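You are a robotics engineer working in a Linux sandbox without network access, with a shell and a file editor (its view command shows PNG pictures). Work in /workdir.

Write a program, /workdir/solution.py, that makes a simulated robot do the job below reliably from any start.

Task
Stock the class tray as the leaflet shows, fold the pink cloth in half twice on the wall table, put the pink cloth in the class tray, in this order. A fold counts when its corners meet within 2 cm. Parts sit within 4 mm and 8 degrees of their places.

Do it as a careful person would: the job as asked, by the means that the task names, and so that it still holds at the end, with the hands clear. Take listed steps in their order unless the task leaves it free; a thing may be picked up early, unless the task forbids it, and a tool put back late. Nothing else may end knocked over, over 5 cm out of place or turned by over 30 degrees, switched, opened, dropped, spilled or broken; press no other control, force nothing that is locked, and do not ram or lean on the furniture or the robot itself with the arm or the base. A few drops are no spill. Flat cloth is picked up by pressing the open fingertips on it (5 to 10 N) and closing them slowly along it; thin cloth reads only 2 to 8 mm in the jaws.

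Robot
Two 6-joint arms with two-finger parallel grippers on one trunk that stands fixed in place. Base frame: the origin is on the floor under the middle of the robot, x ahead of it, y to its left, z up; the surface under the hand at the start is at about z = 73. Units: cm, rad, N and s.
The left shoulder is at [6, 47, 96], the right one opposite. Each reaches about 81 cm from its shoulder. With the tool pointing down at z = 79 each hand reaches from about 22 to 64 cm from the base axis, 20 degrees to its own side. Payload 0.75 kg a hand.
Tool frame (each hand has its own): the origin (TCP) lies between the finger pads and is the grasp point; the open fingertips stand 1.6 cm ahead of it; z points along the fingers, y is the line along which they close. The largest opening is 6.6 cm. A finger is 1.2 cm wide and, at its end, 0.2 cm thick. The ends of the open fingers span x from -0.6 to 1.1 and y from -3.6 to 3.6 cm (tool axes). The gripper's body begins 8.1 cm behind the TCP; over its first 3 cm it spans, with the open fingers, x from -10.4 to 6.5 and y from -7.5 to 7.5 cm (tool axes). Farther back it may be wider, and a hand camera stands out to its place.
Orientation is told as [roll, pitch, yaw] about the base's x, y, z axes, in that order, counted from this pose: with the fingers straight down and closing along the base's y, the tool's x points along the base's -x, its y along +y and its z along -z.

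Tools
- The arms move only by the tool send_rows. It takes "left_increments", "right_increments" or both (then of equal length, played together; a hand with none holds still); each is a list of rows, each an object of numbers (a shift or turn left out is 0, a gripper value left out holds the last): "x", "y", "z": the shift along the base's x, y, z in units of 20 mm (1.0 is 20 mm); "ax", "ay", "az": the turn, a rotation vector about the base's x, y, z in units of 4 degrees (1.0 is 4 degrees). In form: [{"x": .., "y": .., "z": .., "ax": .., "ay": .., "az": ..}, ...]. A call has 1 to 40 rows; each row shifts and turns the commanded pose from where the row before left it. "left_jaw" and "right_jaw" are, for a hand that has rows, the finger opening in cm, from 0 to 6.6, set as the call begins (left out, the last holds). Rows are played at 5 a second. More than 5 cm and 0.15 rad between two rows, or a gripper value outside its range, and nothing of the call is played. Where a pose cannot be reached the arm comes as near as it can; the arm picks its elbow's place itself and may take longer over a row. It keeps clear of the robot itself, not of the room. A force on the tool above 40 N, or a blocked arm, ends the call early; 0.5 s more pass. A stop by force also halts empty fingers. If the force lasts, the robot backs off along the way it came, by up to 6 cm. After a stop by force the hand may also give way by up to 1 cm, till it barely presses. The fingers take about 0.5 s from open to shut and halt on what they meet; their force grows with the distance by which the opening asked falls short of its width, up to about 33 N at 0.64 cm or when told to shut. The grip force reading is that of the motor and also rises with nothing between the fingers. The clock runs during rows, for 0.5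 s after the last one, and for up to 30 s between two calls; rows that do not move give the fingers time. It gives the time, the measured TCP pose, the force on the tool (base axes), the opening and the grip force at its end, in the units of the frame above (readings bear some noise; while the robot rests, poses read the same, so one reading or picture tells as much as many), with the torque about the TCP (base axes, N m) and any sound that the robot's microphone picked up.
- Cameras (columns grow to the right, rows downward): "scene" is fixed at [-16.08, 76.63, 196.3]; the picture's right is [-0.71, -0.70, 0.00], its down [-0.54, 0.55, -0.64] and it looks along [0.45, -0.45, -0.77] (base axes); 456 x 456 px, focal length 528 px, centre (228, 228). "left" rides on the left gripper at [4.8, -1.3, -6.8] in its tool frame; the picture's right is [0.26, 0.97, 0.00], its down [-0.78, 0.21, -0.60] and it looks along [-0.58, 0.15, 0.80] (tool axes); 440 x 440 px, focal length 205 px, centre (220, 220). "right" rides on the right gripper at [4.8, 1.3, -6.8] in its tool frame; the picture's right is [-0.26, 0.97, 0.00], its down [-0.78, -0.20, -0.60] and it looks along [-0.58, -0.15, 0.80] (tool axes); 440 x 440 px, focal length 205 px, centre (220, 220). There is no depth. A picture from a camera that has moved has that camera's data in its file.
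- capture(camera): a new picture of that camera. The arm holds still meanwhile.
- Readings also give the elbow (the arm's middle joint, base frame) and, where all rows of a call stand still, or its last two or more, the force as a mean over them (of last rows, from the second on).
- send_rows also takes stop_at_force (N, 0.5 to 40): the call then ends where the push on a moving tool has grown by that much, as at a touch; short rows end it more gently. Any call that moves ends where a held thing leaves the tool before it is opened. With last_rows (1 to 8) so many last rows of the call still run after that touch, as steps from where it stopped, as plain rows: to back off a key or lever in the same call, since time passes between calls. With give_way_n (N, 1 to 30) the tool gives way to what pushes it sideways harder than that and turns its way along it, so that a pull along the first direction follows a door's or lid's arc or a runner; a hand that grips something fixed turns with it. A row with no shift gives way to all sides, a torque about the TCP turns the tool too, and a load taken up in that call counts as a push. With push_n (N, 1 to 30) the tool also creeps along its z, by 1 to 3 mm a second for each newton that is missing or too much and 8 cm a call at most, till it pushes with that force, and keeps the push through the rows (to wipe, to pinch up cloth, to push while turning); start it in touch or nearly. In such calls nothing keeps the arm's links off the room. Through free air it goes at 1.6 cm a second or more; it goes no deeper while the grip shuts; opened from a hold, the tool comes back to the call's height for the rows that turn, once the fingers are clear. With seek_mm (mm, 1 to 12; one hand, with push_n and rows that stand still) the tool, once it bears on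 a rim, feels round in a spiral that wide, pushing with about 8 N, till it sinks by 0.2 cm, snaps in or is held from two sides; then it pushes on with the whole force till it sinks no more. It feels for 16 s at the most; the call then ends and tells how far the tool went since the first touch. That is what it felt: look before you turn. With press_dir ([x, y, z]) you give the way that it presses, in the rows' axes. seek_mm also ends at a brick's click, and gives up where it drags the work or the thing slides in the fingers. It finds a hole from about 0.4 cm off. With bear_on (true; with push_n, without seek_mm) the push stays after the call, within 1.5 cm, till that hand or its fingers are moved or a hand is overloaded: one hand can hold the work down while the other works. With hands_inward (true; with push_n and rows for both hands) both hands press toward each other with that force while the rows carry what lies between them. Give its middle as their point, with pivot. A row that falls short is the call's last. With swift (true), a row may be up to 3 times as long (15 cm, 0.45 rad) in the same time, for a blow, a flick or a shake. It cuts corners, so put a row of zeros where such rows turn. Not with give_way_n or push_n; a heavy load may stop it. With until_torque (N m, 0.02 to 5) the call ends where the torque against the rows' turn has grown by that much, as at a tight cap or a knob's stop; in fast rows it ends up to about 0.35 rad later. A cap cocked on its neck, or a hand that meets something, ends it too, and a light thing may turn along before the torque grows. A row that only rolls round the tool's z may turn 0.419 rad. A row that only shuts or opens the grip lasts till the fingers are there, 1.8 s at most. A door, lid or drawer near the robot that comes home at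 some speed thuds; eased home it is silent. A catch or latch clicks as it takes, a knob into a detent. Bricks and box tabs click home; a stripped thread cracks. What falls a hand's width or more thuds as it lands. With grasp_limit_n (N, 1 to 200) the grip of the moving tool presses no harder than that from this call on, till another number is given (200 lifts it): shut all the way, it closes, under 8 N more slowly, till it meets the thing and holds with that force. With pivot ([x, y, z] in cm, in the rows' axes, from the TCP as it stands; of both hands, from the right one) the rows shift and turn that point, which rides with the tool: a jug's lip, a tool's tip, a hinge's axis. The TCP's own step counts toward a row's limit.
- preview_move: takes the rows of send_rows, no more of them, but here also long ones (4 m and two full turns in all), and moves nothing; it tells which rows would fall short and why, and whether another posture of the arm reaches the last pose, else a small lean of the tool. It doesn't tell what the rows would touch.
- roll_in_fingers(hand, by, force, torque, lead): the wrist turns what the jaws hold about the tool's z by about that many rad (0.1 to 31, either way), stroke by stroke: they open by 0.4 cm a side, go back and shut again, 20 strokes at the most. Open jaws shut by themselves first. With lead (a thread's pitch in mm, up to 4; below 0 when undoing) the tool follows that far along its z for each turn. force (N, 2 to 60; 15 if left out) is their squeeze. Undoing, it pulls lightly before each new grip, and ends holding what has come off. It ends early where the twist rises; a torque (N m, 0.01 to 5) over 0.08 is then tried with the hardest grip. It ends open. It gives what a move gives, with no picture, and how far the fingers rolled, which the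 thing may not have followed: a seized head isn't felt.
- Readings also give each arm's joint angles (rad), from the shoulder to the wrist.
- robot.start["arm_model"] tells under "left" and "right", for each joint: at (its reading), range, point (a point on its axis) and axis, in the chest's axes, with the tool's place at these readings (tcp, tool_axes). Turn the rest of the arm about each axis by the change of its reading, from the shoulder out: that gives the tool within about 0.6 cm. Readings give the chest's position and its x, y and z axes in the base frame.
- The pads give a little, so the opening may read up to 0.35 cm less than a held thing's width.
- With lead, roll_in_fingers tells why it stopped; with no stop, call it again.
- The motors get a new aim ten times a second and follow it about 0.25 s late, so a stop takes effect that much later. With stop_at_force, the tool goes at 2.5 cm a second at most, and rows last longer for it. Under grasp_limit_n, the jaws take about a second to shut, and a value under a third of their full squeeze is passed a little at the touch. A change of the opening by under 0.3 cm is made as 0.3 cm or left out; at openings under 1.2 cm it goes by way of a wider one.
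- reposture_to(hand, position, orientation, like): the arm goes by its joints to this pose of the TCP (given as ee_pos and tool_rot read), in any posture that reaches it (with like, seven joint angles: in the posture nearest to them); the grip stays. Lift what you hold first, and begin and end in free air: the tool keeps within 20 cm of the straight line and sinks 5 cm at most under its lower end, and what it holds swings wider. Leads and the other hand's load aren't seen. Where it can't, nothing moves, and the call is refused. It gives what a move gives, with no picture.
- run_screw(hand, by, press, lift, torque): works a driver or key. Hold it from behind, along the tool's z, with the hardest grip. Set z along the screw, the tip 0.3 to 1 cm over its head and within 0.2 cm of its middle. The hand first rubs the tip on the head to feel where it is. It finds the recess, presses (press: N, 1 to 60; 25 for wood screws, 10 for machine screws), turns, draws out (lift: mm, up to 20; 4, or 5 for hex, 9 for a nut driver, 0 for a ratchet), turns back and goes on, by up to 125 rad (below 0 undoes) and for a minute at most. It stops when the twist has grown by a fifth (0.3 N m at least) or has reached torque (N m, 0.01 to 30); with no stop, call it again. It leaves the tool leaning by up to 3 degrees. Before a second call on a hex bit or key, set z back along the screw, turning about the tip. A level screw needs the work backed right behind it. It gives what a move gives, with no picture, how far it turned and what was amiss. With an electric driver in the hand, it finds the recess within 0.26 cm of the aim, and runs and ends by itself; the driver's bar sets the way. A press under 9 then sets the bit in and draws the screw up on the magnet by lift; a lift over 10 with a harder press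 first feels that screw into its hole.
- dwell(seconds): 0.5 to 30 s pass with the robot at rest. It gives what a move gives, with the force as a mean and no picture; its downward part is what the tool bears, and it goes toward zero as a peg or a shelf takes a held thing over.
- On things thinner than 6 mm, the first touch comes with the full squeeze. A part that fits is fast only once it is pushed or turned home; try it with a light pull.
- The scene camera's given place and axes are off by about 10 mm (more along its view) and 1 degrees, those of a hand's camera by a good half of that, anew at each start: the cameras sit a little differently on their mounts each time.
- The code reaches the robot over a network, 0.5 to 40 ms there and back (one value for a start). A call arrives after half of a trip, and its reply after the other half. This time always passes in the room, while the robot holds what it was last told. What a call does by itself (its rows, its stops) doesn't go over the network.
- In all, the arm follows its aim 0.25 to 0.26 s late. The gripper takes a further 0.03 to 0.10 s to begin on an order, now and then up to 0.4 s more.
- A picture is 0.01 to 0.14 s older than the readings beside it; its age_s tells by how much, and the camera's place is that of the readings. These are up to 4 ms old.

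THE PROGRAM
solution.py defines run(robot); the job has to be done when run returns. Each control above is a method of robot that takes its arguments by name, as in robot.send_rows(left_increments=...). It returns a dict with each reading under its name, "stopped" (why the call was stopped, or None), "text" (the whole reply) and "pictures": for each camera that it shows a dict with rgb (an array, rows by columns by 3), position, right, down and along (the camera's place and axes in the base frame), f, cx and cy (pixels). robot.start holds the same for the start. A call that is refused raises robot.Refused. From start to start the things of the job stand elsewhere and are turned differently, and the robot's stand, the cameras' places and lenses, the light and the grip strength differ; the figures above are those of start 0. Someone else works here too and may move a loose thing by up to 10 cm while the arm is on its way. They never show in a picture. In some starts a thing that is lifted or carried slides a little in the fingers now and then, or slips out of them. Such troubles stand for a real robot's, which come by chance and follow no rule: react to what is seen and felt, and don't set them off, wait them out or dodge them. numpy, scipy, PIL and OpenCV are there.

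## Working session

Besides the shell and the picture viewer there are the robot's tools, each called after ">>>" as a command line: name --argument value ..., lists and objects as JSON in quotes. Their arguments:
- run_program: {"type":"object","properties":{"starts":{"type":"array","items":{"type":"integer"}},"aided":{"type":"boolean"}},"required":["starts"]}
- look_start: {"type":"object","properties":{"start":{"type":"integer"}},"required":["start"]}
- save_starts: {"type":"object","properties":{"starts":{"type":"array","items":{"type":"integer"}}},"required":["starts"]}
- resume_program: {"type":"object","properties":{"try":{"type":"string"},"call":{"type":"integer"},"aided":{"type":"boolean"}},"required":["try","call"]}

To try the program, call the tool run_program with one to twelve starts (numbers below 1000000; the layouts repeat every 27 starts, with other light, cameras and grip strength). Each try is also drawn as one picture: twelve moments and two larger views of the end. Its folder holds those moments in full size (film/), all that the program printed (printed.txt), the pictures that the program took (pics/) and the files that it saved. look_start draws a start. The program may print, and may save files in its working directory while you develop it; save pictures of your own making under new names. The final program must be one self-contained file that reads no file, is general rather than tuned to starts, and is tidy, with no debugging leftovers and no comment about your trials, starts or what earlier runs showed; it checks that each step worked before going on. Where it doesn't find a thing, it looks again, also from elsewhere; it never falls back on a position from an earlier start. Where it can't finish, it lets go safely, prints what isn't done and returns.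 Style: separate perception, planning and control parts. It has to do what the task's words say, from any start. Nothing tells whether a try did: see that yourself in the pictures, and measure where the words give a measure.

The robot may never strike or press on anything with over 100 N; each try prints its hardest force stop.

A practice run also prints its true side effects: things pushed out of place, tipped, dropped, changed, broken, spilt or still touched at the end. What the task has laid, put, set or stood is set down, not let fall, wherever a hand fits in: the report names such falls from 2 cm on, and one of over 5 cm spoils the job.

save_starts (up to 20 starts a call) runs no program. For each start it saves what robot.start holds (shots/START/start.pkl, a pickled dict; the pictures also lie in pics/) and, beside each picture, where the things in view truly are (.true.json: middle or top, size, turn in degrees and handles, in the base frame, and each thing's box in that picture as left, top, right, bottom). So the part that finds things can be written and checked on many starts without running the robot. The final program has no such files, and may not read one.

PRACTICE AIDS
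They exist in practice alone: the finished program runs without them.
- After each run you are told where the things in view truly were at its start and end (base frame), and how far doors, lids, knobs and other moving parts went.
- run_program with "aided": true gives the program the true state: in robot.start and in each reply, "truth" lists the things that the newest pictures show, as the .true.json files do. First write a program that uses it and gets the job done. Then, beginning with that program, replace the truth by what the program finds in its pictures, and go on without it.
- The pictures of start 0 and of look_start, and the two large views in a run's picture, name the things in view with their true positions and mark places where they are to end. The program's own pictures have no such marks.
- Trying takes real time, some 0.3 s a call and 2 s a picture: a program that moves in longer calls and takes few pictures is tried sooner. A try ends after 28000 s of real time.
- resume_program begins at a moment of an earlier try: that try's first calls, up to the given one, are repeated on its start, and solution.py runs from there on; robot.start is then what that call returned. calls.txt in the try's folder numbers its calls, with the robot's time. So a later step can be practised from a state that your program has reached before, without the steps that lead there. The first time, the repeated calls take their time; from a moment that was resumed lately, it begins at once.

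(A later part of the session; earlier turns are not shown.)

>>> run_program --starts '[0,2,5,6,7,10,12,13,14,16,20,23]' --aided true

```text
start 0: the program ran to its end; ended at 893 s after 690 calls; force stops 0; side effects: none; picture: runs/076_start0/film.png
truly, at the start (base frame, cm): class tray middle [53.4, -29.7, 76.4], turned -93.0 degrees; ribbon spool middle [43.7, 37.9, 74.5], turned 152.0 degrees; ribbon spool middle [48.1, 51.1, 74.2], turned -62.0 degrees; ribbon spool middle [45.3, 25.8, 73.9], turned 90.0 degrees; ribbon spool middle [36.4, 48.5, 74.4], turned -161.0 degrees; ribbon spool middle [73.2, 49.2, 73.9], turned -35.0 degrees; stamen tube middle [35.3, 34.2, 76.4], turned -33.0 degrees; stamen tube middle [38.0, 26.5, 73.9], turned 175.0 degrees; stamen tube middle [51.9, 33.8, 77.0], turned -110.0 degrees; stamen tube middle [72.5, 34.0, 76.4], turned -66.0 degrees; tint pot middle [57.7, 36.3, 75.7], turned -70.0 degrees; tint pot middle [59.5, 43.9, 75.7], turned 123.0 degrees; pink cloth middle [49.1, 2.8, 73.1], its own corners [[35.4, 19.5, 73.1], [35.0, -13.7, 73.1], [62.6, -13.5, 73.1], [63.2, 18.7, 73.1]], 98% lying open; wall table top [56.0, 5.0, 73.0], turned -90.0 degrees; class tray top [47.6, -29.4, 73.5], turned -93.0 degrees
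truly, at the end (base frame, cm): class tray middle [53.0, -29.9, 76.4], turned -93.0 degrees; ribbon spool middle [66.9, -22.7, 74.7], turned 108.0 degrees; ribbon spool middle [66.2, -38.3, 74.7], turned -172.0 degrees; ribbon spool middle [67.0, -22.7, 76.5], turned 121.0 degrees; ribbon spool middle [66.2, -38.3, 76.5], turned -23.0 degrees; ribbon spool middle [66.9, -22.7, 78.3], turned -33.0 degrees; stamen tube middle [61.5, -23.3, 77.2], turned -50.0 degrees; stamen tube middle [61.3, -27.9, 77.2], turned -76.0 degrees; stamen tube middle [61.1, -32.5, 77.2], turned -161.0 degrees; stamen tube middle [60.9, -37.1, 77.2], turned -59.0 degrees; tint pot middle [67.1, -28.3, 75.9], turned -149.0 degrees; tint pot middle [66.9, -32.7, 75.9], turned 75.0 degrees; pink cloth middle [46.8, -29.9, 74.0], its own corners [[53.4, -21.1, 73.6], [52.0, -21.2, 73.6], [50.4, -21.7, 73.6], [53.4, -21.8, 73.7]], 26% lying open; wall table top [56.0, 5.0, 73.0], turned -90.0 degrees; class tray top [47.3, -29.6, 73.5], turned -93.0 degrees; parts board middle [52.2, 39.5, 74.1], turned -90.0 degrees

start 2: the program ran to its end; ended at 942 s after 733 calls; force stops 0; side effects: none; picture: runs/076_start2/film.png
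truly, at the start (base frame, cm): class tray middle [57.0, -24.6, 76.4], turned -87.0 degrees; ribbon spool middle [52.1, 56.9, 73.9], turned 166.0 degrees; ribbon spool middle [74.0, 44.2, 73.9], turned -91.0 degrees; ribbon spool middle [38.1, 32.3, 73.9], turned -172.0 degrees; ribbon spool middle [50.8, 49.8, 74.5], turned 129.0 degrees; ribbon spool middle [72.7, 52.5, 73.9], turned -101.0 degrees; stamen tube middle [74.0, 36.9, 76.4], turned 88.0 degrees; stamen tube middle [34.1, 54.3, 76.4], turned -94.0 degrees; stamen tube middle [52.4, 30.9, 76.4], turned -92.0 degrees; stamen tube middle [66.8, 39.8, 77.0], turned 174.0 degrees; tint pot middle [63.2, 31.4, 75.1], turned 22.0 degrees; tint pot middle [40.2, 46.0, 75.7], turned -87.0 degrees; pink cloth middle [48.8, 8.4, 73.1], its own corners [[35.8, 25.7, 73.1], [33.9, -7.5, 73.1], [61.6, -8.4, 73.1], [63.6, 23.6, 73.1]], 100% lying open; wall table top [56.0, 10.0, 73.0], turned -90.0 degrees; class tray top [51.2, -24.9, 73.5], turned -87.0 degrees
truly, at the end (base frame, cm): class tray middle [56.0, -24.7, 76.4], turned -87.0 degrees; ribbon spool middle [69.0, -16.1, 74.7], turned 74.0 degrees; ribbon spool middle [69.9, -31.7, 74.7], turned -130.0 degrees; ribbon spool middle [69.1, -16.1, 76.5], turned -161.0 degrees; ribbon spool middle [69.9, -31.7, 76.5], turned 108.0 degrees; ribbon spool middle [69.1, -16.1, 78.3], turned -176.0 degrees; stamen tube middle [63.8, -17.3, 77.2], turned 128.0 degrees; stamen tube middle [64.0, -21.9, 77.2], turned -54.0 degrees; stamen tube middle [64.3, -26.5, 77.2], turned -122.0 degrees; stamen tube middle [64.6, -31.1, 77.2], turned 122.0 degrees; tint pot middle [69.9, -21.7, 75.9], turned -70.0 degrees; tint pot middle [70.1, -26.1, 75.9], turned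 -162.0 degrees; pink cloth middle [48.4, -24.9, 73.7], its own corners [[53.0, -15.5, 73.8], [53.0, -15.8, 73.7], [52.7, -16.2, 73.6], [53.5, -16.0, 73.8]], 26% lying open; wall table top [56.0, 10.0, 73.0], turned -90.0 degrees; class tray top [50.3, -25.0, 73.5], turned -87.0 degrees; parts board middle [52.2, 44.5, 74.1], turned -90.0 degrees

start 5: the program ran to its end; ended at 910 s after 703 calls; force stops 0; side effects: none; picture: runs/076_start5/film.png
truly, at the start (base frame, cm): class tray middle [58.0, -25.3, 76.4], turned -87.0 degrees; ribbon spool middle [48.1, 50.5, 74.5], turned 157.0 degrees; ribbon spool middle [74.6, 40.5, 73.9], turned -40.0 degrees; ribbon spool middle [45.7, 31.8, 73.9], turned 47.0 degrees; ribbon spool middle [59.6, 52.3, 74.5], turned -175.0 degrees; ribbon spool middle [69.0, 53.4, 74.3], turned 155.0 degrees; stamen tube middle [54.6, 30.7, 76.4], turned 79.0 degrees; stamen tube middle [53.0, 41.4, 77.0], turned -12.0 degrees; stamen tube middle [42.0, 58.5, 73.8], turned 0.0 degrees; stamen tube middle [54.5, 48.4, 77.0], turned 117.0 degrees; tint pot middle [57.1, 42.2, 75.7], turned -116.0 degrees; tint pot middle [47.6, 57.7, 75.1], turned 47.0 degrees; pink cloth middle [46.7, 11.4, 73.1], its own corners [[32.8, 27.9, 73.1], [32.8, -5.3, 73.1], [60.4, -4.7, 73.1], [60.6, 27.4, 73.1]], 98% lying open; class tray top [52.3, -25.6, 73.5], turned -87.0 degrees; parts board middle [52.2, 44.5, 74.1], turned -90.0 degrees; leaflet middle [73.5, 11.5, 87.7], turned -90.0 degrees
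truly, at the end (base frame, cm): class tray middle [58.0, -25.5, 76.4], turned -87.0 degrees; ribbon spool middle [71.1, -17.0, 74.7], turned 88.0 degrees; ribbon spool middle [71.9, -32.6, 74.7], turned -148.0 degrees; ribbon spool middle [71.0, -17.0, 76.5], turned -62.0 degrees; ribbon spool middle [71.9, -32.6, 76.5], turned 117.0 degrees; ribbon spool middle [71.1, -17.0, 78.3], turned 175.0 degrees; stamen tube middle [65.8, -18.2, 77.2], turned 39.0 degrees; stamen tube middle [66.0, -22.8, 77.2], turned -53.0 degrees; stamen tube middle [66.3, -27.4, 77.2], turned -105.0 degrees; stamen tube middle [66.6, -32.0, 77.2], turned 68.0 degrees; tint pot middle [71.9, -22.6, 75.9], turned -154.0 degrees; tint pot middle [72.1, -26.9, 75.9], turned 15.0 degrees; pink cloth middle [51.4, -26.4, 73.7], its own corners [[56.0, -17.1, 73.8], [56.5, -17.2, 73.7], [56.7, -17.7, 73.6], [56.2, -17.6, 73.8]], 26% lying open; wall table top [56.1, 10.0, 73.0], turned -90.0 degrees; class tray top [52.3, -25.8, 73.5], turned -87.0 degrees; parts board middle [52.2, 44.5, 74.1], turned -90.0 degrees

start 6: the program ran to its end; ended at 892 s after 647 calls; force stops 0; side effects: none; picture: runs/076_start6/film.png
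truly, at the start (base frame, cm): class tray middle [54.1, -35.1, 76.4], turned 96.0 degrees; ribbon spool middle [31.1, 22.8, 74.2], turned 25.0 degrees; ribbon spool middle [40.9, 46.0, 74.2], turned -35.0 degrees; ribbon spool middle [30.4, 37.5, 74.3], turned -5.0 degrees; ribbon spool middle [69.5, 35.1, 73.9], turned -56.0 degrees; ribbon spool middle [54.4, 47.5, 73.9], turned -151.0 degrees; stamen tube middle [44.8, 29.5, 77.0], turned 24.0 degrees; stamen tube middle [66.1, 31.8, 73.8], turned 87.0 degrees; stamen tube middle [53.5, 26.3, 77.0], turned -6.0 degrees; stamen tube middle [44.4, 35.8, 77.0], turned -97.0 degrees; tint pot middle [32.3, 30.1, 75.7], turned -103.0 degrees; tint pot middle [68.1, 42.4, 75.1], turned -100.0 degrees; pink cloth middle [45.7, 1.5, 73.1], its own corners [[31.8, 18.0, 73.1], [31.7, -15.2, 73.1], [59.4, -14.6, 73.1], [59.6, 17.5, 73.1]], 98% lying open; wall table top [51.0, 0.0, 73.0], turned -90.0 degrees; class tray top [59.8, -34.5, 73.5], turned 96.0 degrees; parts board middle [47.2, 34.5, 74.1], turned -90.0 degrees
truly, at the end (base frame, cm): class tray middle [53.5, -35.2, 76.4], turned 96.0 degrees; ribbon spool middle [40.9, -44.4, 74.7], turned -43.0 degrees; ribbon spool middle [39.2, -28.9, 74.7], turned -176.0 degrees; ribbon spool middle [40.9, -44.5, 76.5], turned -6.0 degrees; ribbon spool middle [39.3, -28.9, 76.5], turned 148.0 degrees; ribbon spool middle [40.9, -44.5, 78.3], turned 69.0 degrees; stamen tube middle [46.1, -43.0, 77.2], turned -56.0 degrees; stamen tube middle [45.6, -38.4, 77.2], turned 152.0 degrees; stamen tube middle [45.1, -33.8, 77.2], turned -47.0 degrees; stamen tube middle [44.6, -29.2, 77.2], turned -159.0 degrees; tint pot middle [39.9, -38.9, 75.9], turned 115.0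 degrees; tint pot middle [39.3, -34.5, 75.9], turned 9.0 degrees; pink cloth middle [58.3, -33.3, 74.1], its own corners [[62.9, -23.7, 73.6], [61.0, -23.8, 73.7], [61.4, -24.9, 73.6], [64.0, -24.4, 73.6]], 26% lying open; wall table top [51.0, 0.0, 73.0], turned -90.0 degrees; class tray top [59.2, -34.6, 73.5], turned 96.0 degrees; parts board middle [47.1, 34.5, 74.1], turned -90.0 degrees

start 7: the program ran to its end; ended at 850 s after 635 calls; force stops 0; side effects: none; picture: runs/076_start7/film.png
truly, at the start (base frame, cm): class tray middle [54.5, -26.7, 76.4], turned -91.0 degrees; ribbon spool middle [42.5, 40.8, 74.5], turned -166.0 degrees; ribbon spool middle [68.8, 44.5, 73.9], turned -164.0 degrees; ribbon spool middle [32.8, 49.5, 74.5], turned 48.0 degrees; ribbon spool middle [31.1, 57.0, 73.9], turned -33.0 degrees; ribbon spool middle [52.8, 47.0, 74.5], turned -5.0 degrees; stamen tube middle [53.0, 30.0, 76.4], turned -48.0 degrees; stamen tube middle [38.2, 56.5, 76.4], turned -63.0 degrees; stamen tube middle [51.9, 41.3, 77.0], turned -133.0 degrees; stamen tube middle [69.1, 54.1, 76.4], turned -60.0 degrees; tint pot middle [43.9, 56.0, 75.1], turned -10.0 degrees; tint pot middle [46.6, 31.4, 74.3], turned 5.0 degrees; pink cloth middle [42.4, 10.4, 73.1], its own corners [[28.1, 26.6, 73.1], [28.8, -6.6, 73.1], [56.5, -5.4, 73.1], [56.0, 26.7, 73.1]], 98% lying open; wall table top [51.1, 10.0, 73.0], turned -90.0 degrees; class tray top [48.8, -26.6, 73.5], turned -91.0 degrees; parts board middle [47.2, 44.5, 74.1], turned -90.0 degrees
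truly, at the end (base frame, cm): class tray middle [54.3, -26.7, 76.4], turned -91.0 degrees; ribbon spool middle [68.0, -19.3, 74.7], turned 95.0 degrees; ribbon spool middle [67.6, -34.9, 74.7], turned 160.0 degrees; ribbon spool middle [68.0, -19.2, 76.5], turned -63.0 degrees; ribbon spool middle [67.7, -34.9, 76.5], turned -100.0 degrees; ribbon spool middle [68.0, -19.2, 78.3], turned -115.0 degrees; stamen tube middle [62.7, -20.0, 77.2], turned -116.0 degrees; stamen tube middle [62.6, -24.6, 77.2], turned -142.0 degrees; stamen tube middle [62.5, -29.2, 77.2], turned 151.0 degrees; stamen tube middle [62.4, -33.8, 77.2], turned -70.0 degrees; tint pot middle [68.4, -24.8, 75.9], turned -116.0 degrees; tint pot middle [68.2, -29.2, 75.9], turned 39.0 degrees; pink cloth middle [48.2, -25.0, 73.8], its own corners [[53.2, -16.0, 73.9], [53.7, -16.3, 73.8], [54.3, -16.9, 73.6], [55.6, -17.7, 73.6]], 27% lying open; wall table top [51.1, 10.0, 73.0], turned -90.0 degrees; class tray top [48.6, -26.6, 73.5], turned -91.0 degrees; parts board middle [47.2, 44.5, 74.1], turned -90.0 degrees

start 10: the program ran to its end; ended at 929 s after 687 calls; force stops 0; side effects: none; picture: runs/076_start10/film.png
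truly, at the start (base frame, cm): class tray middle [57.0, -39.4, 76.4], turned -90.0 degrees; ribbon spool middle [35.7, 25.1, 74.3], turned 1.0 degrees; ribbon spool middle [47.2, 17.1, 73.9], turned -57.0 degrees; ribbon spool middle [34.9, 35.7, 74.2], turned -27.0 degrees; ribbon spool middle [56.9, 21.9, 74.5], turned 44.0 degrees; ribbon spool middle [59.4, 30.6, 74.5], turned 50.0 degrees; stamen tube middle [71.1, 26.8, 73.8], turned 89.0 degrees; stamen tube middle [64.2, 14.1, 76.4], turned -87.0 degrees; stamen tube middle [37.3, 41.8, 76.4], turned 129.0 degrees; stamen tube middle [75.1, 33.4, 76.4], turned -65.0 degrees; tint pot middle [41.9, 33.0, 75.7], turned -7.0 degrees; tint pot middle [50.6, 31.7, 75.7], turned -15.0 degrees; pink cloth middle [50.6, -5.6, 73.1], its own corners [[38.4, 12.2, 73.1], [35.0, -20.8, 73.1], [62.6, -23.0, 73.1], [66.1, 8.9, 73.1]], 99% lying open; class tray top [51.3, -39.4, 73.5], turned -90.0 degrees
truly, at the end (base frame, cm): class tray middle [56.0, -39.4, 76.4], turned -90.0 degrees; ribbon spool middle [69.5, -31.6, 74.7], turned -28.0 degrees; ribbon spool middle [69.4, -47.2, 74.7], turned -122.0 degrees; ribbon spool middle [69.5, -31.6, 76.5], turned 76.0 degrees; ribbon spool middle [69.4, -47.2, 76.5], turned -54.0 degrees; ribbon spool middle [69.5, -31.6, 78.3], turned 42.0 degrees; stamen tube middle [64.2, -32.5, 77.2], turned 91.0 degrees; stamen tube middle [64.1, -37.2, 77.2], turned -119.0 degrees; stamen tube middle [64.1, -41.7, 77.2], turned 119.0 degrees; stamen tube middle [64.1, -46.3, 77.2], turned -76.0 degrees; tint pot middle [70.0, -37.2, 75.9], turned -104.0 degrees; tint pot middle [69.9, -41.6, 75.9], turned -37.0 degrees; pink cloth middle [48.8, -37.7, 73.9], its own corners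 [[54.5, -28.4, 74.4], [54.0, -28.4, 74.2], [52.7, -29.4, 73.6], [54.1, -29.6, 74.0]], 27% lying open; wall table top [56.0, -5.0, 73.0], turned -90.0 degrees; class tray top [50.2, -39.4, 73.5], turned -90.0 degrees; parts board middle [52.1, 29.5, 74.1], turned -90.0 degrees

start 12: the program ran to its end; ended at 127 s after 121 calls; force stops 0; side effects: none; picture: runs/076_start12/film.png
truly, at the start (base frame, cm): class tray middle [48.2, -35.5, 76.4], turned -86.0 degrees; ribbon spool middle [29.8, 34.9, 74.2], turned -11.0 degrees; ribbon spool middle [48.6, 43.4, 74.5], turned -15.0 degrees; ribbon spool middle [38.6, 43.8, 74.5], turned 76.0 degrees; ribbon spool middle [47.7, 31.3, 74.5], turned 166.0 degrees; ribbon spool middle [31.6, 21.9, 73.9], turned 3.0 degrees; stamen tube middle [41.2, 49.6, 76.4], turned -75.0 degrees; stamen tube middle [55.3, 27.0, 77.0], turned -83.0 degrees; stamen tube middle [59.6, 34.5, 77.0], turned -83.0 degrees; stamen tube middle [62.9, 47.8, 76.4], turned 81.0 degrees; tint pot middle [66.5, 26.0, 75.1], turned 36.0 degrees; tint pot middle [37.4, 34.1, 75.7], turned 118.0 degrees; pink cloth middle [43.4, -0.2, 73.1], its own corners [[29.8, 16.6, 73.1], [29.2, -16.6, 73.1], [56.8, -16.5, 73.1], [57.6, 15.6, 73.1]], 99% lying open; wall table top [51.0, 0.0, 73.0], turned -90.0 degrees; class tray top [42.4, -36.0, 73.5], turned -86.0 degrees; parts board middle [47.2, 34.5, 74.1], turned -90.0 degrees
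truly, at the end (base frame, cm): class tray middle [48.2, -35.5, 76.4], turned -86.0 degrees; ribbon spool middle [29.8, 34.9, 74.2], turned -11.0 degrees; ribbon spool middle [48.6, 43.4, 74.5], turned -15.0 degrees; ribbon spool middle [38.6, 43.8, 74.5], turned 76.0 degrees; ribbon spool middle [47.7, 31.3, 74.5], turned 166.0 degrees; ribbon spool middle [31.6, 21.9, 73.9], turned 3.0 degrees; stamen tube middle [41.2, 49.6, 76.4], turned -75.0 degrees; stamen tube middle [55.3, 27.0, 77.0], turned -83.0 degrees; stamen tube middle [59.6, 34.5, 77.0], turned -83.0 degrees; stamen tube middle [62.9, 47.8, 76.4], turned 81.0 degrees; tint pot middle [66.5, 26.0, 75.1], turned 36.0 degrees; tint pot middle [37.4, 34.1, 75.7], turned 118.0 degrees; pink cloth middle [47.8, -0.6, 73.1], its own corners [[33.8, 16.2, 73.1], [34.4, -17.8, 73.1], [62.0, -16.2, 73.1], [61.6, 15.2, 73.1]], 100% lying open; class tray top [42.4, -36.0, 73.5], turned -86.0 degrees; parts board middle [47.2, 34.5, 74.1], turned -90.0 degrees; leaflet middle [67.9, 0.0, 87.7], turned -88.0 degrees

start 13: the program ran to its end; ended at 925 s after 698 calls; force stops 0; side effects: none; picture: runs/076_start13/film.png
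truly, at the start (base frame, cm): class tray middle [49.8, -35.0, 76.4], turned -93.0 degrees; ribbon spool middle [53.2, 26.9, 74.5], turned -4.0 degrees; ribbon spool middle [38.9, 22.3, 73.9], turned 3.0 degrees; ribbon spool middle [31.1, 46.6, 73.9], turned 155.0 degrees; ribbon spool middle [31.3, 27.0, 74.4], turned 111.0 degrees; ribbon spool middle [33.9, 35.4, 74.5], turned -179.0 degrees; stamen tube middle [39.1, 35.0, 77.0], turned 158.0 degrees; stamen tube middle [41.8, 42.7, 77.0], turned -175.0 degrees; stamen tube middle [48.2, 41.3, 77.0], turned -66.0 degrees; stamen tube middle [67.5, 32.1, 76.4], turned -87.0 degrees; tint pot middle [69.3, 43.5, 75.1], turned -131.0 degrees; tint pot middle [65.2, 28.9, 74.3], turned 94.0 degrees; pink cloth middle [42.9, -2.8, 73.1], its own corners [[29.1, 13.8, 73.1], [28.8, -19.4, 73.1], [56.5, -19.0, 73.1], [56.9, 13.1, 73.1]], 100% lying open; wall table top [51.0, 0.0, 73.0], turned -90.0 degrees; class tray top [44.1, -34.7, 73.5], turned -93.0 degrees; parts board middle [47.2, 34.5, 74.1], turned -90.0 degrees
truly, at the end (base frame, cm): class tray middle [49.6, -35.1, 76.4], turned -93.0 degrees; ribbon spool middle [63.5, -28.0, 74.7], turned -55.0 degrees; ribbon spool middle [62.6, -43.6, 74.7], turned -7.0 degrees; ribbon spool middle [63.4, -28.0, 76.5], turned -5.0 degrees; ribbon spool middle [62.6, -43.6, 76.5], turned 171.0 degrees; ribbon spool middle [63.5, -28.1, 78.3], turned 123.0 degrees; stamen tube middle [58.1, -28.7, 77.2], turned 78.0 degrees; stamen tube middle [57.9, -33.2, 77.2], turned 88.0 degrees; stamen tube middle [57.6, -37.8, 77.2], turned -134.0 degrees; stamen tube middle [57.4, -42.4, 77.2], turned -160.0 degrees; tint pot middle [63.6, -33.6, 75.9], turned 129.0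 degrees; tint pot middle [63.5, -38.0, 75.9], turned -118.0 degrees; pink cloth middle [42.3, -35.0, 73.7], its own corners [[47.8, -26.0, 73.8], [47.2, -26.1, 73.6], [47.6, -26.7, 73.6], [48.1, -26.5, 73.8]], 27% lying open; wall table top [51.0, 0.0, 73.0], turned -90.0 degrees; class tray top [43.8, -34.8, 73.5], turned -93.0 degrees; parts board middle [47.2, 34.5, 74.1], turned -90.0 degrees

start 14: the program ran to its end; ended at 183 s after 161 calls; force stops 0; side effects: none; picture: runs/076_start14/film.png
truly, at the start (base frame, cm): class tray middle [54.0, -28.9, 76.4], turned -90.0 degrees; ribbon spool middle [35.9, 45.1, 74.3], turned -87.0 degrees; ribbon spool middle [52.0, 33.0, 74.5], turned -70.0 degrees; ribbon spool middle [48.1, 41.6, 74.5], turned 56.0 degrees; ribbon spool middle [64.8, 53.0, 73.9], turned -139.0 degrees; ribbon spool middle [57.6, 25.7, 73.9], turned -173.0 degrees; stamen tube middle [54.3, 50.9, 76.4], turned -145.0 degrees; stamen tube middle [47.6, 48.1, 77.0], turned -146.0 degrees; stamen tube middle [40.2, 50.9, 76.4], turned 142.0 degrees; stamen tube middle [50.9, 26.3, 76.4], turned 107.0 degrees; tint pot middle [70.8, 43.0, 75.1], turned 132.0 degrees; tint pot middle [71.0, 30.9, 74.3], turned 90.0 degrees; pink cloth middle [50.7, 6.5, 73.1], its own corners [[36.8, 23.1, 73.1], [36.7, -10.2, 73.1], [64.4, -9.6, 73.1], [64.6, 22.5, 73.1]], 98% lying open; wall table top [56.0, 5.0, 73.0], turned -90.0 degrees; class tray top [48.2, -29.0, 73.5], turned -90.0 degrees; parts board middle [52.2, 39.5, 74.1], turned -90.0 degrees
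truly, at the end (base frame, cm): class tray middle [53.8, -29.0, 76.4], turned -90.0 degrees; ribbon spool middle [35.9, 45.1, 74.3], turned -87.0 degrees; ribbon spool middle [52.0, 33.0, 74.5], turned -70.0 degrees; ribbon spool middle [48.1, 41.6, 74.5], turned 56.0 degrees; ribbon spool middle [64.8, 53.0, 73.9], turned -139.0 degrees; ribbon spool middle [57.6, 25.7, 73.9], turned -173.0 degrees; stamen tube middle [54.3, 50.9, 76.4], turned -145.0 degrees; stamen tube middle [47.6, 48.1, 77.0], turned -146.0 degrees; stamen tube middle [40.2, 50.9, 76.4], turned 142.0 degrees; stamen tube middle [50.9, 26.3, 76.4], turned 107.0 degrees; tint pot middle [67.8, -26.8, 75.9], turned 21.0 degrees; tint pot middle [71.0, 30.9, 74.3], turned 90.0 degrees; pink cloth middle [52.7, 6.4, 73.0], its own corners [[38.9, 23.5, 73.1], [38.5, -10.3, 73.1], [66.2, -10.2, 73.1], [66.6, 22.9, 73.1]], 100% lying open; class tray top [48.1, -29.0, 73.5], turned -90.0 degrees; parts board middle [52.2, 39.5, 74.1], turned -90.0 degrees; leaflet middle [73.5, 6.5, 87.7], turned -90.0 degrees

start 16: the program ran to its end; ended at 1005 s after 749 calls; force stops 0; side effects: none; picture: runs/076_start16/film.png
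truly, at the start (base frame, cm): class tray middle [54.7, -30.2, 76.4], turned -84.0 degrees; ribbon spool middle [47.4, 28.6, 74.3], turned 96.0 degrees; ribbon spool middle [46.2, 50.7, 74.2], turned 176.0 degrees; ribbon spool middle [49.9, 43.1, 74.5], turned -139.0 degrees; ribbon spool middle [72.7, 38.7, 73.9], turned 131.0 degrees; ribbon spool middle [39.8, 32.8, 74.5], turned 40.0 degrees; stamen tube middle [54.1, 26.9, 76.4], turned 55.0 degrees; stamen tube middle [71.2, 45.3, 73.8], turned 74.0 degrees; stamen tube middle [39.3, 26.8, 76.4], turned 87.0 degrees; stamen tube middle [38.4, 52.4, 76.4], turned -7.0 degrees; tint pot middle [52.9, 54.2, 75.1], turned 42.0 degrees; tint pot middle [39.6, 43.6, 75.7], turned 103.0 degrees; pink cloth middle [50.7, 6.5, 73.1], its own corners [[36.8, 23.1, 73.1], [36.7, -10.2, 73.1], [64.4, -9.6, 73.1], [64.6, 22.5, 73.1]], 98% lying open; parts board middle [52.2, 39.5, 74.1], turned -90.0 degrees; leaflet middle [72.3, 6.5, 87.7], turned -90.0 degrees
truly, at the end (base frame, cm): class tray middle [55.2, -29.9, 76.4], turned -85.0 degrees; ribbon spool middle [68.0, -21.0, 74.7], turned -55.0 degrees; ribbon spool middle [69.3, -36.5, 74.7], turned 43.0 degrees; ribbon spool middle [68.0, -21.0, 76.5], turned 61.0 degrees; ribbon spool middle [69.3, -36.5, 76.5], turned -24.0 degrees; ribbon spool middle [67.9, -21.0, 78.3], turned -40.0 degrees; stamen tube middle [62.7, -22.3, 77.2], turned -3.0 degrees; stamen tube middle [63.2, -26.9, 77.2], turned 26.0 degrees; stamen tube middle [63.5, -31.5, 77.2], turned 45.0 degrees; stamen tube middle [63.9, -36.1, 77.2], turned -36.0 degrees; tint pot middle [69.0, -26.5, 75.9], turned -49.0 degrees; tint pot middle [69.3, -30.9, 75.9], turned 102.0 degrees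; pink cloth middle [48.9, -31.2, 73.7], its own corners [[53.6, -21.8, 73.8], [53.5, -21.9, 73.7], [53.5, -22.4, 73.6], [53.7, -22.2, 73.8]], 26% lying open; wall table top [56.0, 5.0, 73.0], turned -90.0 degrees; class tray top [49.4, -30.4, 73.5], turned -85.0 degrees; parts board middle [52.0, 39.5, 74.1], turned -90.0 degrees

start 20: the program ran to its end; ended at 924 s after 679 calls; force stops 0; side effects: none; picture: runs/076_start20/film.png
truly, at the start (base frame, cm): class tray middle [53.2, -34.8, 76.4], turned -93.0 degrees; ribbon spool middle [34.8, 26.1, 74.2], turned 153.0 degrees; ribbon spool middle [48.9, 35.2, 74.5], turned 79.0 degrees; ribbon spool middle [39.2, 42.6, 74.5], turned 102.0 degrees; ribbon spool middle [73.6, 44.1, 73.9], turned 168.0 degrees; ribbon spool middle [47.8, 23.9, 74.3], turned -23.0 degrees; stamen tube middle [72.7, 36.9, 76.4], turned -61.0 degrees; stamen tube middle [71.1, 33.3, 73.8], turned -91.0 degrees; stamen tube middle [55.3, 46.6, 76.4], turned 119.0 degrees; tint pot middle [47.0, 47.8, 75.1], turned -88.0 degrees; tint pot middle [62.1, 46.7, 74.3], turned -178.0 degrees; pink cloth middle [48.7, -1.6, 73.1], its own corners [[37.5, 16.9, 73.1], [32.3, -15.9, 73.1], [59.7, -19.7, 73.1], [64.9, 12.0, 73.1]], 99% lying open; class tray top [47.5, -34.5, 73.5], turned -93.0 degrees; leaflet middle [72.3, 1.6, 87.7], turned -89.0 degrees
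truly, at the end (base frame, cm): class tray middle [53.3, -34.9, 76.4], turned -93.0 degrees; ribbon spool middle [67.2, -27.9, 74.7], turned 115.0 degrees; ribbon spool middle [66.3, -43.5, 74.7], turned -110.0 degrees; ribbon spool middle [67.2, -27.9, 76.5], turned 152.0 degrees; ribbon spool middle [66.3, -43.5, 76.5], turned 108.0 degrees; ribbon spool middle [67.2, -27.9, 78.3], turned 77.0 degrees; stamen tube middle [61.9, -28.5, 77.2], turned -122.0 degrees; stamen tube middle [61.6, -33.1, 77.2], turned -123.0 degrees; stamen tube middle [61.3, -37.7, 77.2], turned -113.0 degrees; stamen tube middle [61.1, -42.3, 77.2], turned 57.0 degrees; tint pot middle [67.4, -33.5, 75.9], turned -127.0 degrees; tint pot middle [67.1, -37.9, 75.9], turned 32.0 degrees; pink cloth middle [46.2, -31.5, 74.8], its own corners [[41.5, -18.6, 73.1], [40.9, -21.2, 73.9], [53.5, -27.6, 73.6], [53.0, -26.3, 73.6]], 28% lying open; wall table top [56.0, 0.0, 73.0], turned -90.0 degrees; class tray top [47.5, -34.6, 73.5], turned -93.0 degrees; parts board middle [52.0, 34.5, 74.1], turned -90.0 degrees

start 23: the program ran to its end; ended at 912 s after 690 calls; force stops 0; side effects: none; picture: runs/076_start23/film.png
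truly, at the start (base frame, cm): class tray middle [55.7, -20.7, 76.4], turned -91.0 degrees; ribbon spool middle [69.5, 57.5, 74.3], turned 158.0 degrees; ribbon spool middle [49.0, 54.2, 74.5], turned 179.0 degrees; ribbon spool middle [42.8, 47.9, 74.5], turned 98.0 degrees; ribbon spool middle [74.3, 46.3, 73.9], turned -63.0 degrees; ribbon spool middle [35.3, 39.9, 74.2], turned -149.0 degrees; stamen tube middle [62.2, 34.5, 76.4], turned 38.0 degrees; stamen tube middle [55.9, 35.6, 76.4], turned -157.0 degrees; stamen tube middle [50.5, 36.3, 76.4], turned -178.0 degrees; stamen tube middle [57.7, 48.9, 77.0], turned 56.0 degrees; tint pot middle [38.9, 63.0, 75.1], turned -73.0 degrees; tint pot middle [43.8, 35.3, 75.1], turned -28.0 degrees; pink cloth middle [51.1, 11.5, 73.1], its own corners [[37.4, 28.2, 73.1], [36.9, -5.0, 73.1], [64.6, -4.8, 73.1], [65.2, 27.3, 73.1]], 100% lying open; wall table top [56.1, 15.0, 73.0], turned -90.0 degrees; class tray top [49.9, -20.6, 73.5], turned -91.0 degrees; parts board middle [52.9, 49.6, 74.1], turned -91.0 degrees
truly, at the end (base frame, cm): class tray middle [55.1, -20.8, 76.4], turned -92.0 degrees; ribbon spool middle [68.9, -13.4, 74.7], turned 48.0 degrees; ribbon spool middle [68.3, -29.0, 74.7], turned 154.0 degrees; ribbon spool middle [68.9, -13.4, 76.5], turned 76.0 degrees; ribbon spool middle [68.3, -29.0, 76.5], turned -112.0 degrees; ribbon spool middle [68.9, -13.4, 78.3], turned -31.0 degrees; stamen tube middle [63.6, -14.1, 77.2], turned -10.0 degrees; stamen tube middle [63.4, -18.8, 77.2], turned 143.0 degrees; stamen tube middle [63.3, -23.3, 77.2], turned 132.0 degrees; stamen tube middle [63.1, -27.9, 77.2], turned -13.0 degrees; tint pot middle [69.2, -19.0, 75.9], turned -93.0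 degrees; tint pot middle [69.0, -23.4, 75.9], turned -37.0 degrees; pink cloth middle [48.4, -20.7, 73.8], its own corners [[54.4, -12.1, 73.7], [54.0, -12.2, 73.6], [54.2, -12.5, 73.6], [54.3, -12.4, 73.8]], 26% lying open; wall table top [56.1, 15.0, 73.0], turned -90.0 degrees; class tray top [49.4, -20.6, 73.5], turned -92.0 degrees; parts board middle [52.9, 49.6, 74.1], turned -91.0 degrees
```

```bash
cd /workdir && cat t45.py && python t45.py 076; for s in 0 2 5 6 7 10 12 13 14 16 20 23; do echo "== $s"; grep -E "TROUBLE|FAILED|STOP|Trouble|Error|SHORT|UNFOLD|JAM|^end|blocked" runs/076_start$s/out.txt | cut -c1-130; done
```

```text
import sys,glob,re,numpy as np
np.set_printoptions(precision=1,suppress=True,linewidth=170,sign=' ')
def C(l): return np.array([list(map(float,x.split()[-3:] if i<3 else x.split()[:3])) for i,x in enumerate(l.split('|'))])
for f in sorted(sum([glob.glob(f'runs/{r}_start*/out.txt') for r in sys.argv[1:]],[])):
    L=open(f).read().split('\n');d=[l for l in L if ' done ' in l and '|' in l];s=[l for l in L if l.startswith('stowed') and '|' in l];h=[l for l in L if ' stow ' in l and '|' in l]
    w=[l.split('tip')[0].split()[-1] for l in L if re.match(r'P \d+ (spine|stow)',l)]
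    if not(d and s): continue
    a=C(d[-1])[:,:2];b=C(s[-1])[:,1::-1];a-=a[3];b-=b[3];z=C(h[0])[:,2];z=z[3]-z
    sp=lambda c:np.linalg.norm(c[:,None]-c,axis=2).max().round(1)
    print(f[5:17],'along',a[:3,0],z[:3],b[:3,0],'side',a[:3,1],b[:3,1],sp(a),sp(b),*w)
076_start0/o along [ 0.8  0.1  1. ] [ 1.   0.5  0. ] [ 0.7  0.6  0.1] side [ 0.6  0.2 -1.7] [ 0.  -1.4 -3. ] 2.3 3.1 0.25 0.25 0.25
076_start10/ along [ 0.8  0.5 -0.5] [ 1.4  1.3 -1.2] [ 1.2  1.2  0.2] side [ 1.9  3.3  0.3] [ 0.4 -0.1 -1.4] 3.3 2.1 0.22 0.22 0.22
076_start13/ along [ 0.7 -0.2  0.4] [ 0.6  0.5  0.1] [ 0.5  0.4 -0.2] side [-0.2  0.3 -0.3] [-0.3 -0.9 -0.5] 1.0 1.0 0.24 0.24 0.24
076_start16/ along [ 0.6  0.2  0.5] [ 0.6  0.7  0.1] [ 0.4  0.3 -0.2] side [ 0.   0.6 -0.3] [-0.1 -0.2 -0.2] 0.9 0.6 0.25 0.25 0.25
076_start2/o along [ 0.6 -0.3  0.2] [ 0.6  0.2 -0.1] [ 0.5  0.2 -0.2] side [-0.2  0.5 -0.5] [-0.5 -0.5 -0.8] 1.1 0.8 0.34 0.34 0.36
076_start20/ along [ 2.2 -1.7  0.2] [ 2.1  2.3 -1. ] [ 7.7  5.1 -1.3] side [-3.6  0.1 -0.5] [-11.5 -12.1   0.5] 5.4 15.0 0.73 0.18 0.18
076_start23/ along [ 0.5  0.3  0.7] [ 0.6  0.7  0.3] [ 0.3  0.2 -0.1] side [ 0.3  0.2 -0.6] [ 0.1 -0.3 -0.1] 0.9 0.4 0.29 0.26 0.26
076_start5/o along [ 0.6  0.2  0.5] [ 0.6  0.7  0.2] [ 0.5  0.4 -0.1] side [-0.3  1.   0.3] [-0.2  0.3  0.5] 1.4 0.9 0.31 0.27 0.27
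076_start6/o along [ 0.4  1.2  0.9] [ 0.7  0.6 -0.2] [ 0.7  0.6 -0.5] side [-0.2 -1.8 -1.2] [-1.1 -3.  -2.6] 2.2 3.1 0.23 0.23 0.23
076_start7/o along [ 2.  -0.9  0.5] [ 0.8  0.8  0.5] [ 1.7  1.4  0.8] side [-2.   2.4  1.6] [-2.4 -1.9 -1.3] 5.3 2.9 0.22 0.22 0.22
== 0
  PECK spool [ 0.07  0.02 -0.01] blocked [-10.9  -3.9   8.8]
  PECK spool [-0.01  0.05 -0.04] blocked [-8.7 -2.3  8.3]
  PECK tube [-0.72 -0.32 -0.76] blocked [-8.7 -2.1  4. ]
end 690 893.20 950.29 41.47
== 2
  PECK pot [ 0.06  0.02 -0.08] blocked [-7.7 -3.  12. ]
  PECK spool [ 0.02  0.08 -0.09] blocked [-3.1 -2.9  8.1]
end 733 942.40 1025.86 37.62
== 5
  PECK pot [-0.06 -0.01 -0.11] blocked [-13.3  -3.6   9.5]
  PECK pot [ 0.01 -0.08 -0.12] blocked [-10.7  -4.2   9.2]
  PECK pot [-0.11 -0.08 -0.06] blocked [-11.2  -5.1   9.5]
  PECK spool [ 0.17 -0.03 -0.07] blocked [-15.7  -3.6   9.5]
end 703 910.20 1001.32 35.66
== 6
end 647 892.00 963.70 54.87
== 7
end 635 850.20 939.75 39.64
== 10
  PECK spool [ 0.11 -0.08 -0.06] blocked [-8.4  0.   8.9]
  PECK spool [ 0.21  0.07 -0.18] blocked [-11.8   0.7   7.7]
  PECK spool [ 0.02 -0.06 -0.08] blocked [-2.2 -0.6  9.3]
    raise Trouble("the cloth does not lie wholly in the tray's big compartment")
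<run_path>.Trouble: the cloth does not lie wholly in the tray's big compartment
end 687 928.90 1001.35 39.15
== 12
TROUBLE 81 purple pot no hand can get at the purple pot
TROUBLE 89 purple pot no hand can get at the purple pot
TROUBLE 97 purple pot no hand can get at the purple pot
TROUBLE 105 purple pot no hand can get at the purple pot
TROUBLE 113 purple pot no hand can get at the purple pot
TROUBLE 121 purple pot no hand can get at the purple pot
FAILED purple pot no hand can get at the purple pot
end 121 127.20 133.20 7.91
== 13
  PECK spool [ 0.08  0.02 -0.17] blocked [-2.8  0.8  8.9]
  PECK spool [ 0.1   0.07 -0.18] blocked [-5.4  0.6  9.9]
end 698 925.00 1066.19 47.29
== 14
TROUBLE 117 brown pot no hand can get at the brown pot
TROUBLE 129 brown pot no hand can get at the brown pot
TROUBLE 137 brown pot no hand can get at the brown pot
TROUBLE 145 brown pot no hand can get at the brown pot
TROUBLE 153 brown pot no hand can get at the brown pot
TROUBLE 161 brown pot no hand can get at the brown pot
FAILED brown pot no hand can get at the brown pot
end 161 182.90 171.69 8.14
== 16
  PECK spool [0.14 0.07 0.13] blocked [-16.5  -7.8  10.8]
  PECK spool [-0.    0.02  0.08] blocked [-16.9  -8.1  10.3]
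  PECK spool [ 0.1   0.12 -0.14] blocked [-12.4  -3.8   9.1]
STOP 472 stopped in row 4 (right hand): the held thing left the tool; the commanded pose is now the measured one
TROUBLE 472 orange tube the right hand was stopped on its way
end 749 1005.30 1080.41 42.30
== 20
  PECK spool [ 0.08 -0.01 -0.09] blocked [-3.3  0.4  8.4]
  PECK spool [ 0.22  0.04 -0.14] blocked [-17.2   0.    8.7]
  JAM 0.84
  JAM 0.75
    raise Trouble("the cloth does not lie wholly in the tray's big compartment")
<run_path>.Trouble: the cloth does not lie wholly in the tray's big compartment
end 679 924.00 987.08 40.11
== 23
TROUBLE 202 white spool the white spool is not where it was
  PECK spool [ 0.13  0.02 -0.08] blocked [-9.9 -5.2  9.1]
  PECK spool [ 0.    0.11 -0.08] blocked [-9.5 -5.7  9. ]
end 690 911.60 1020.78 38.07
```

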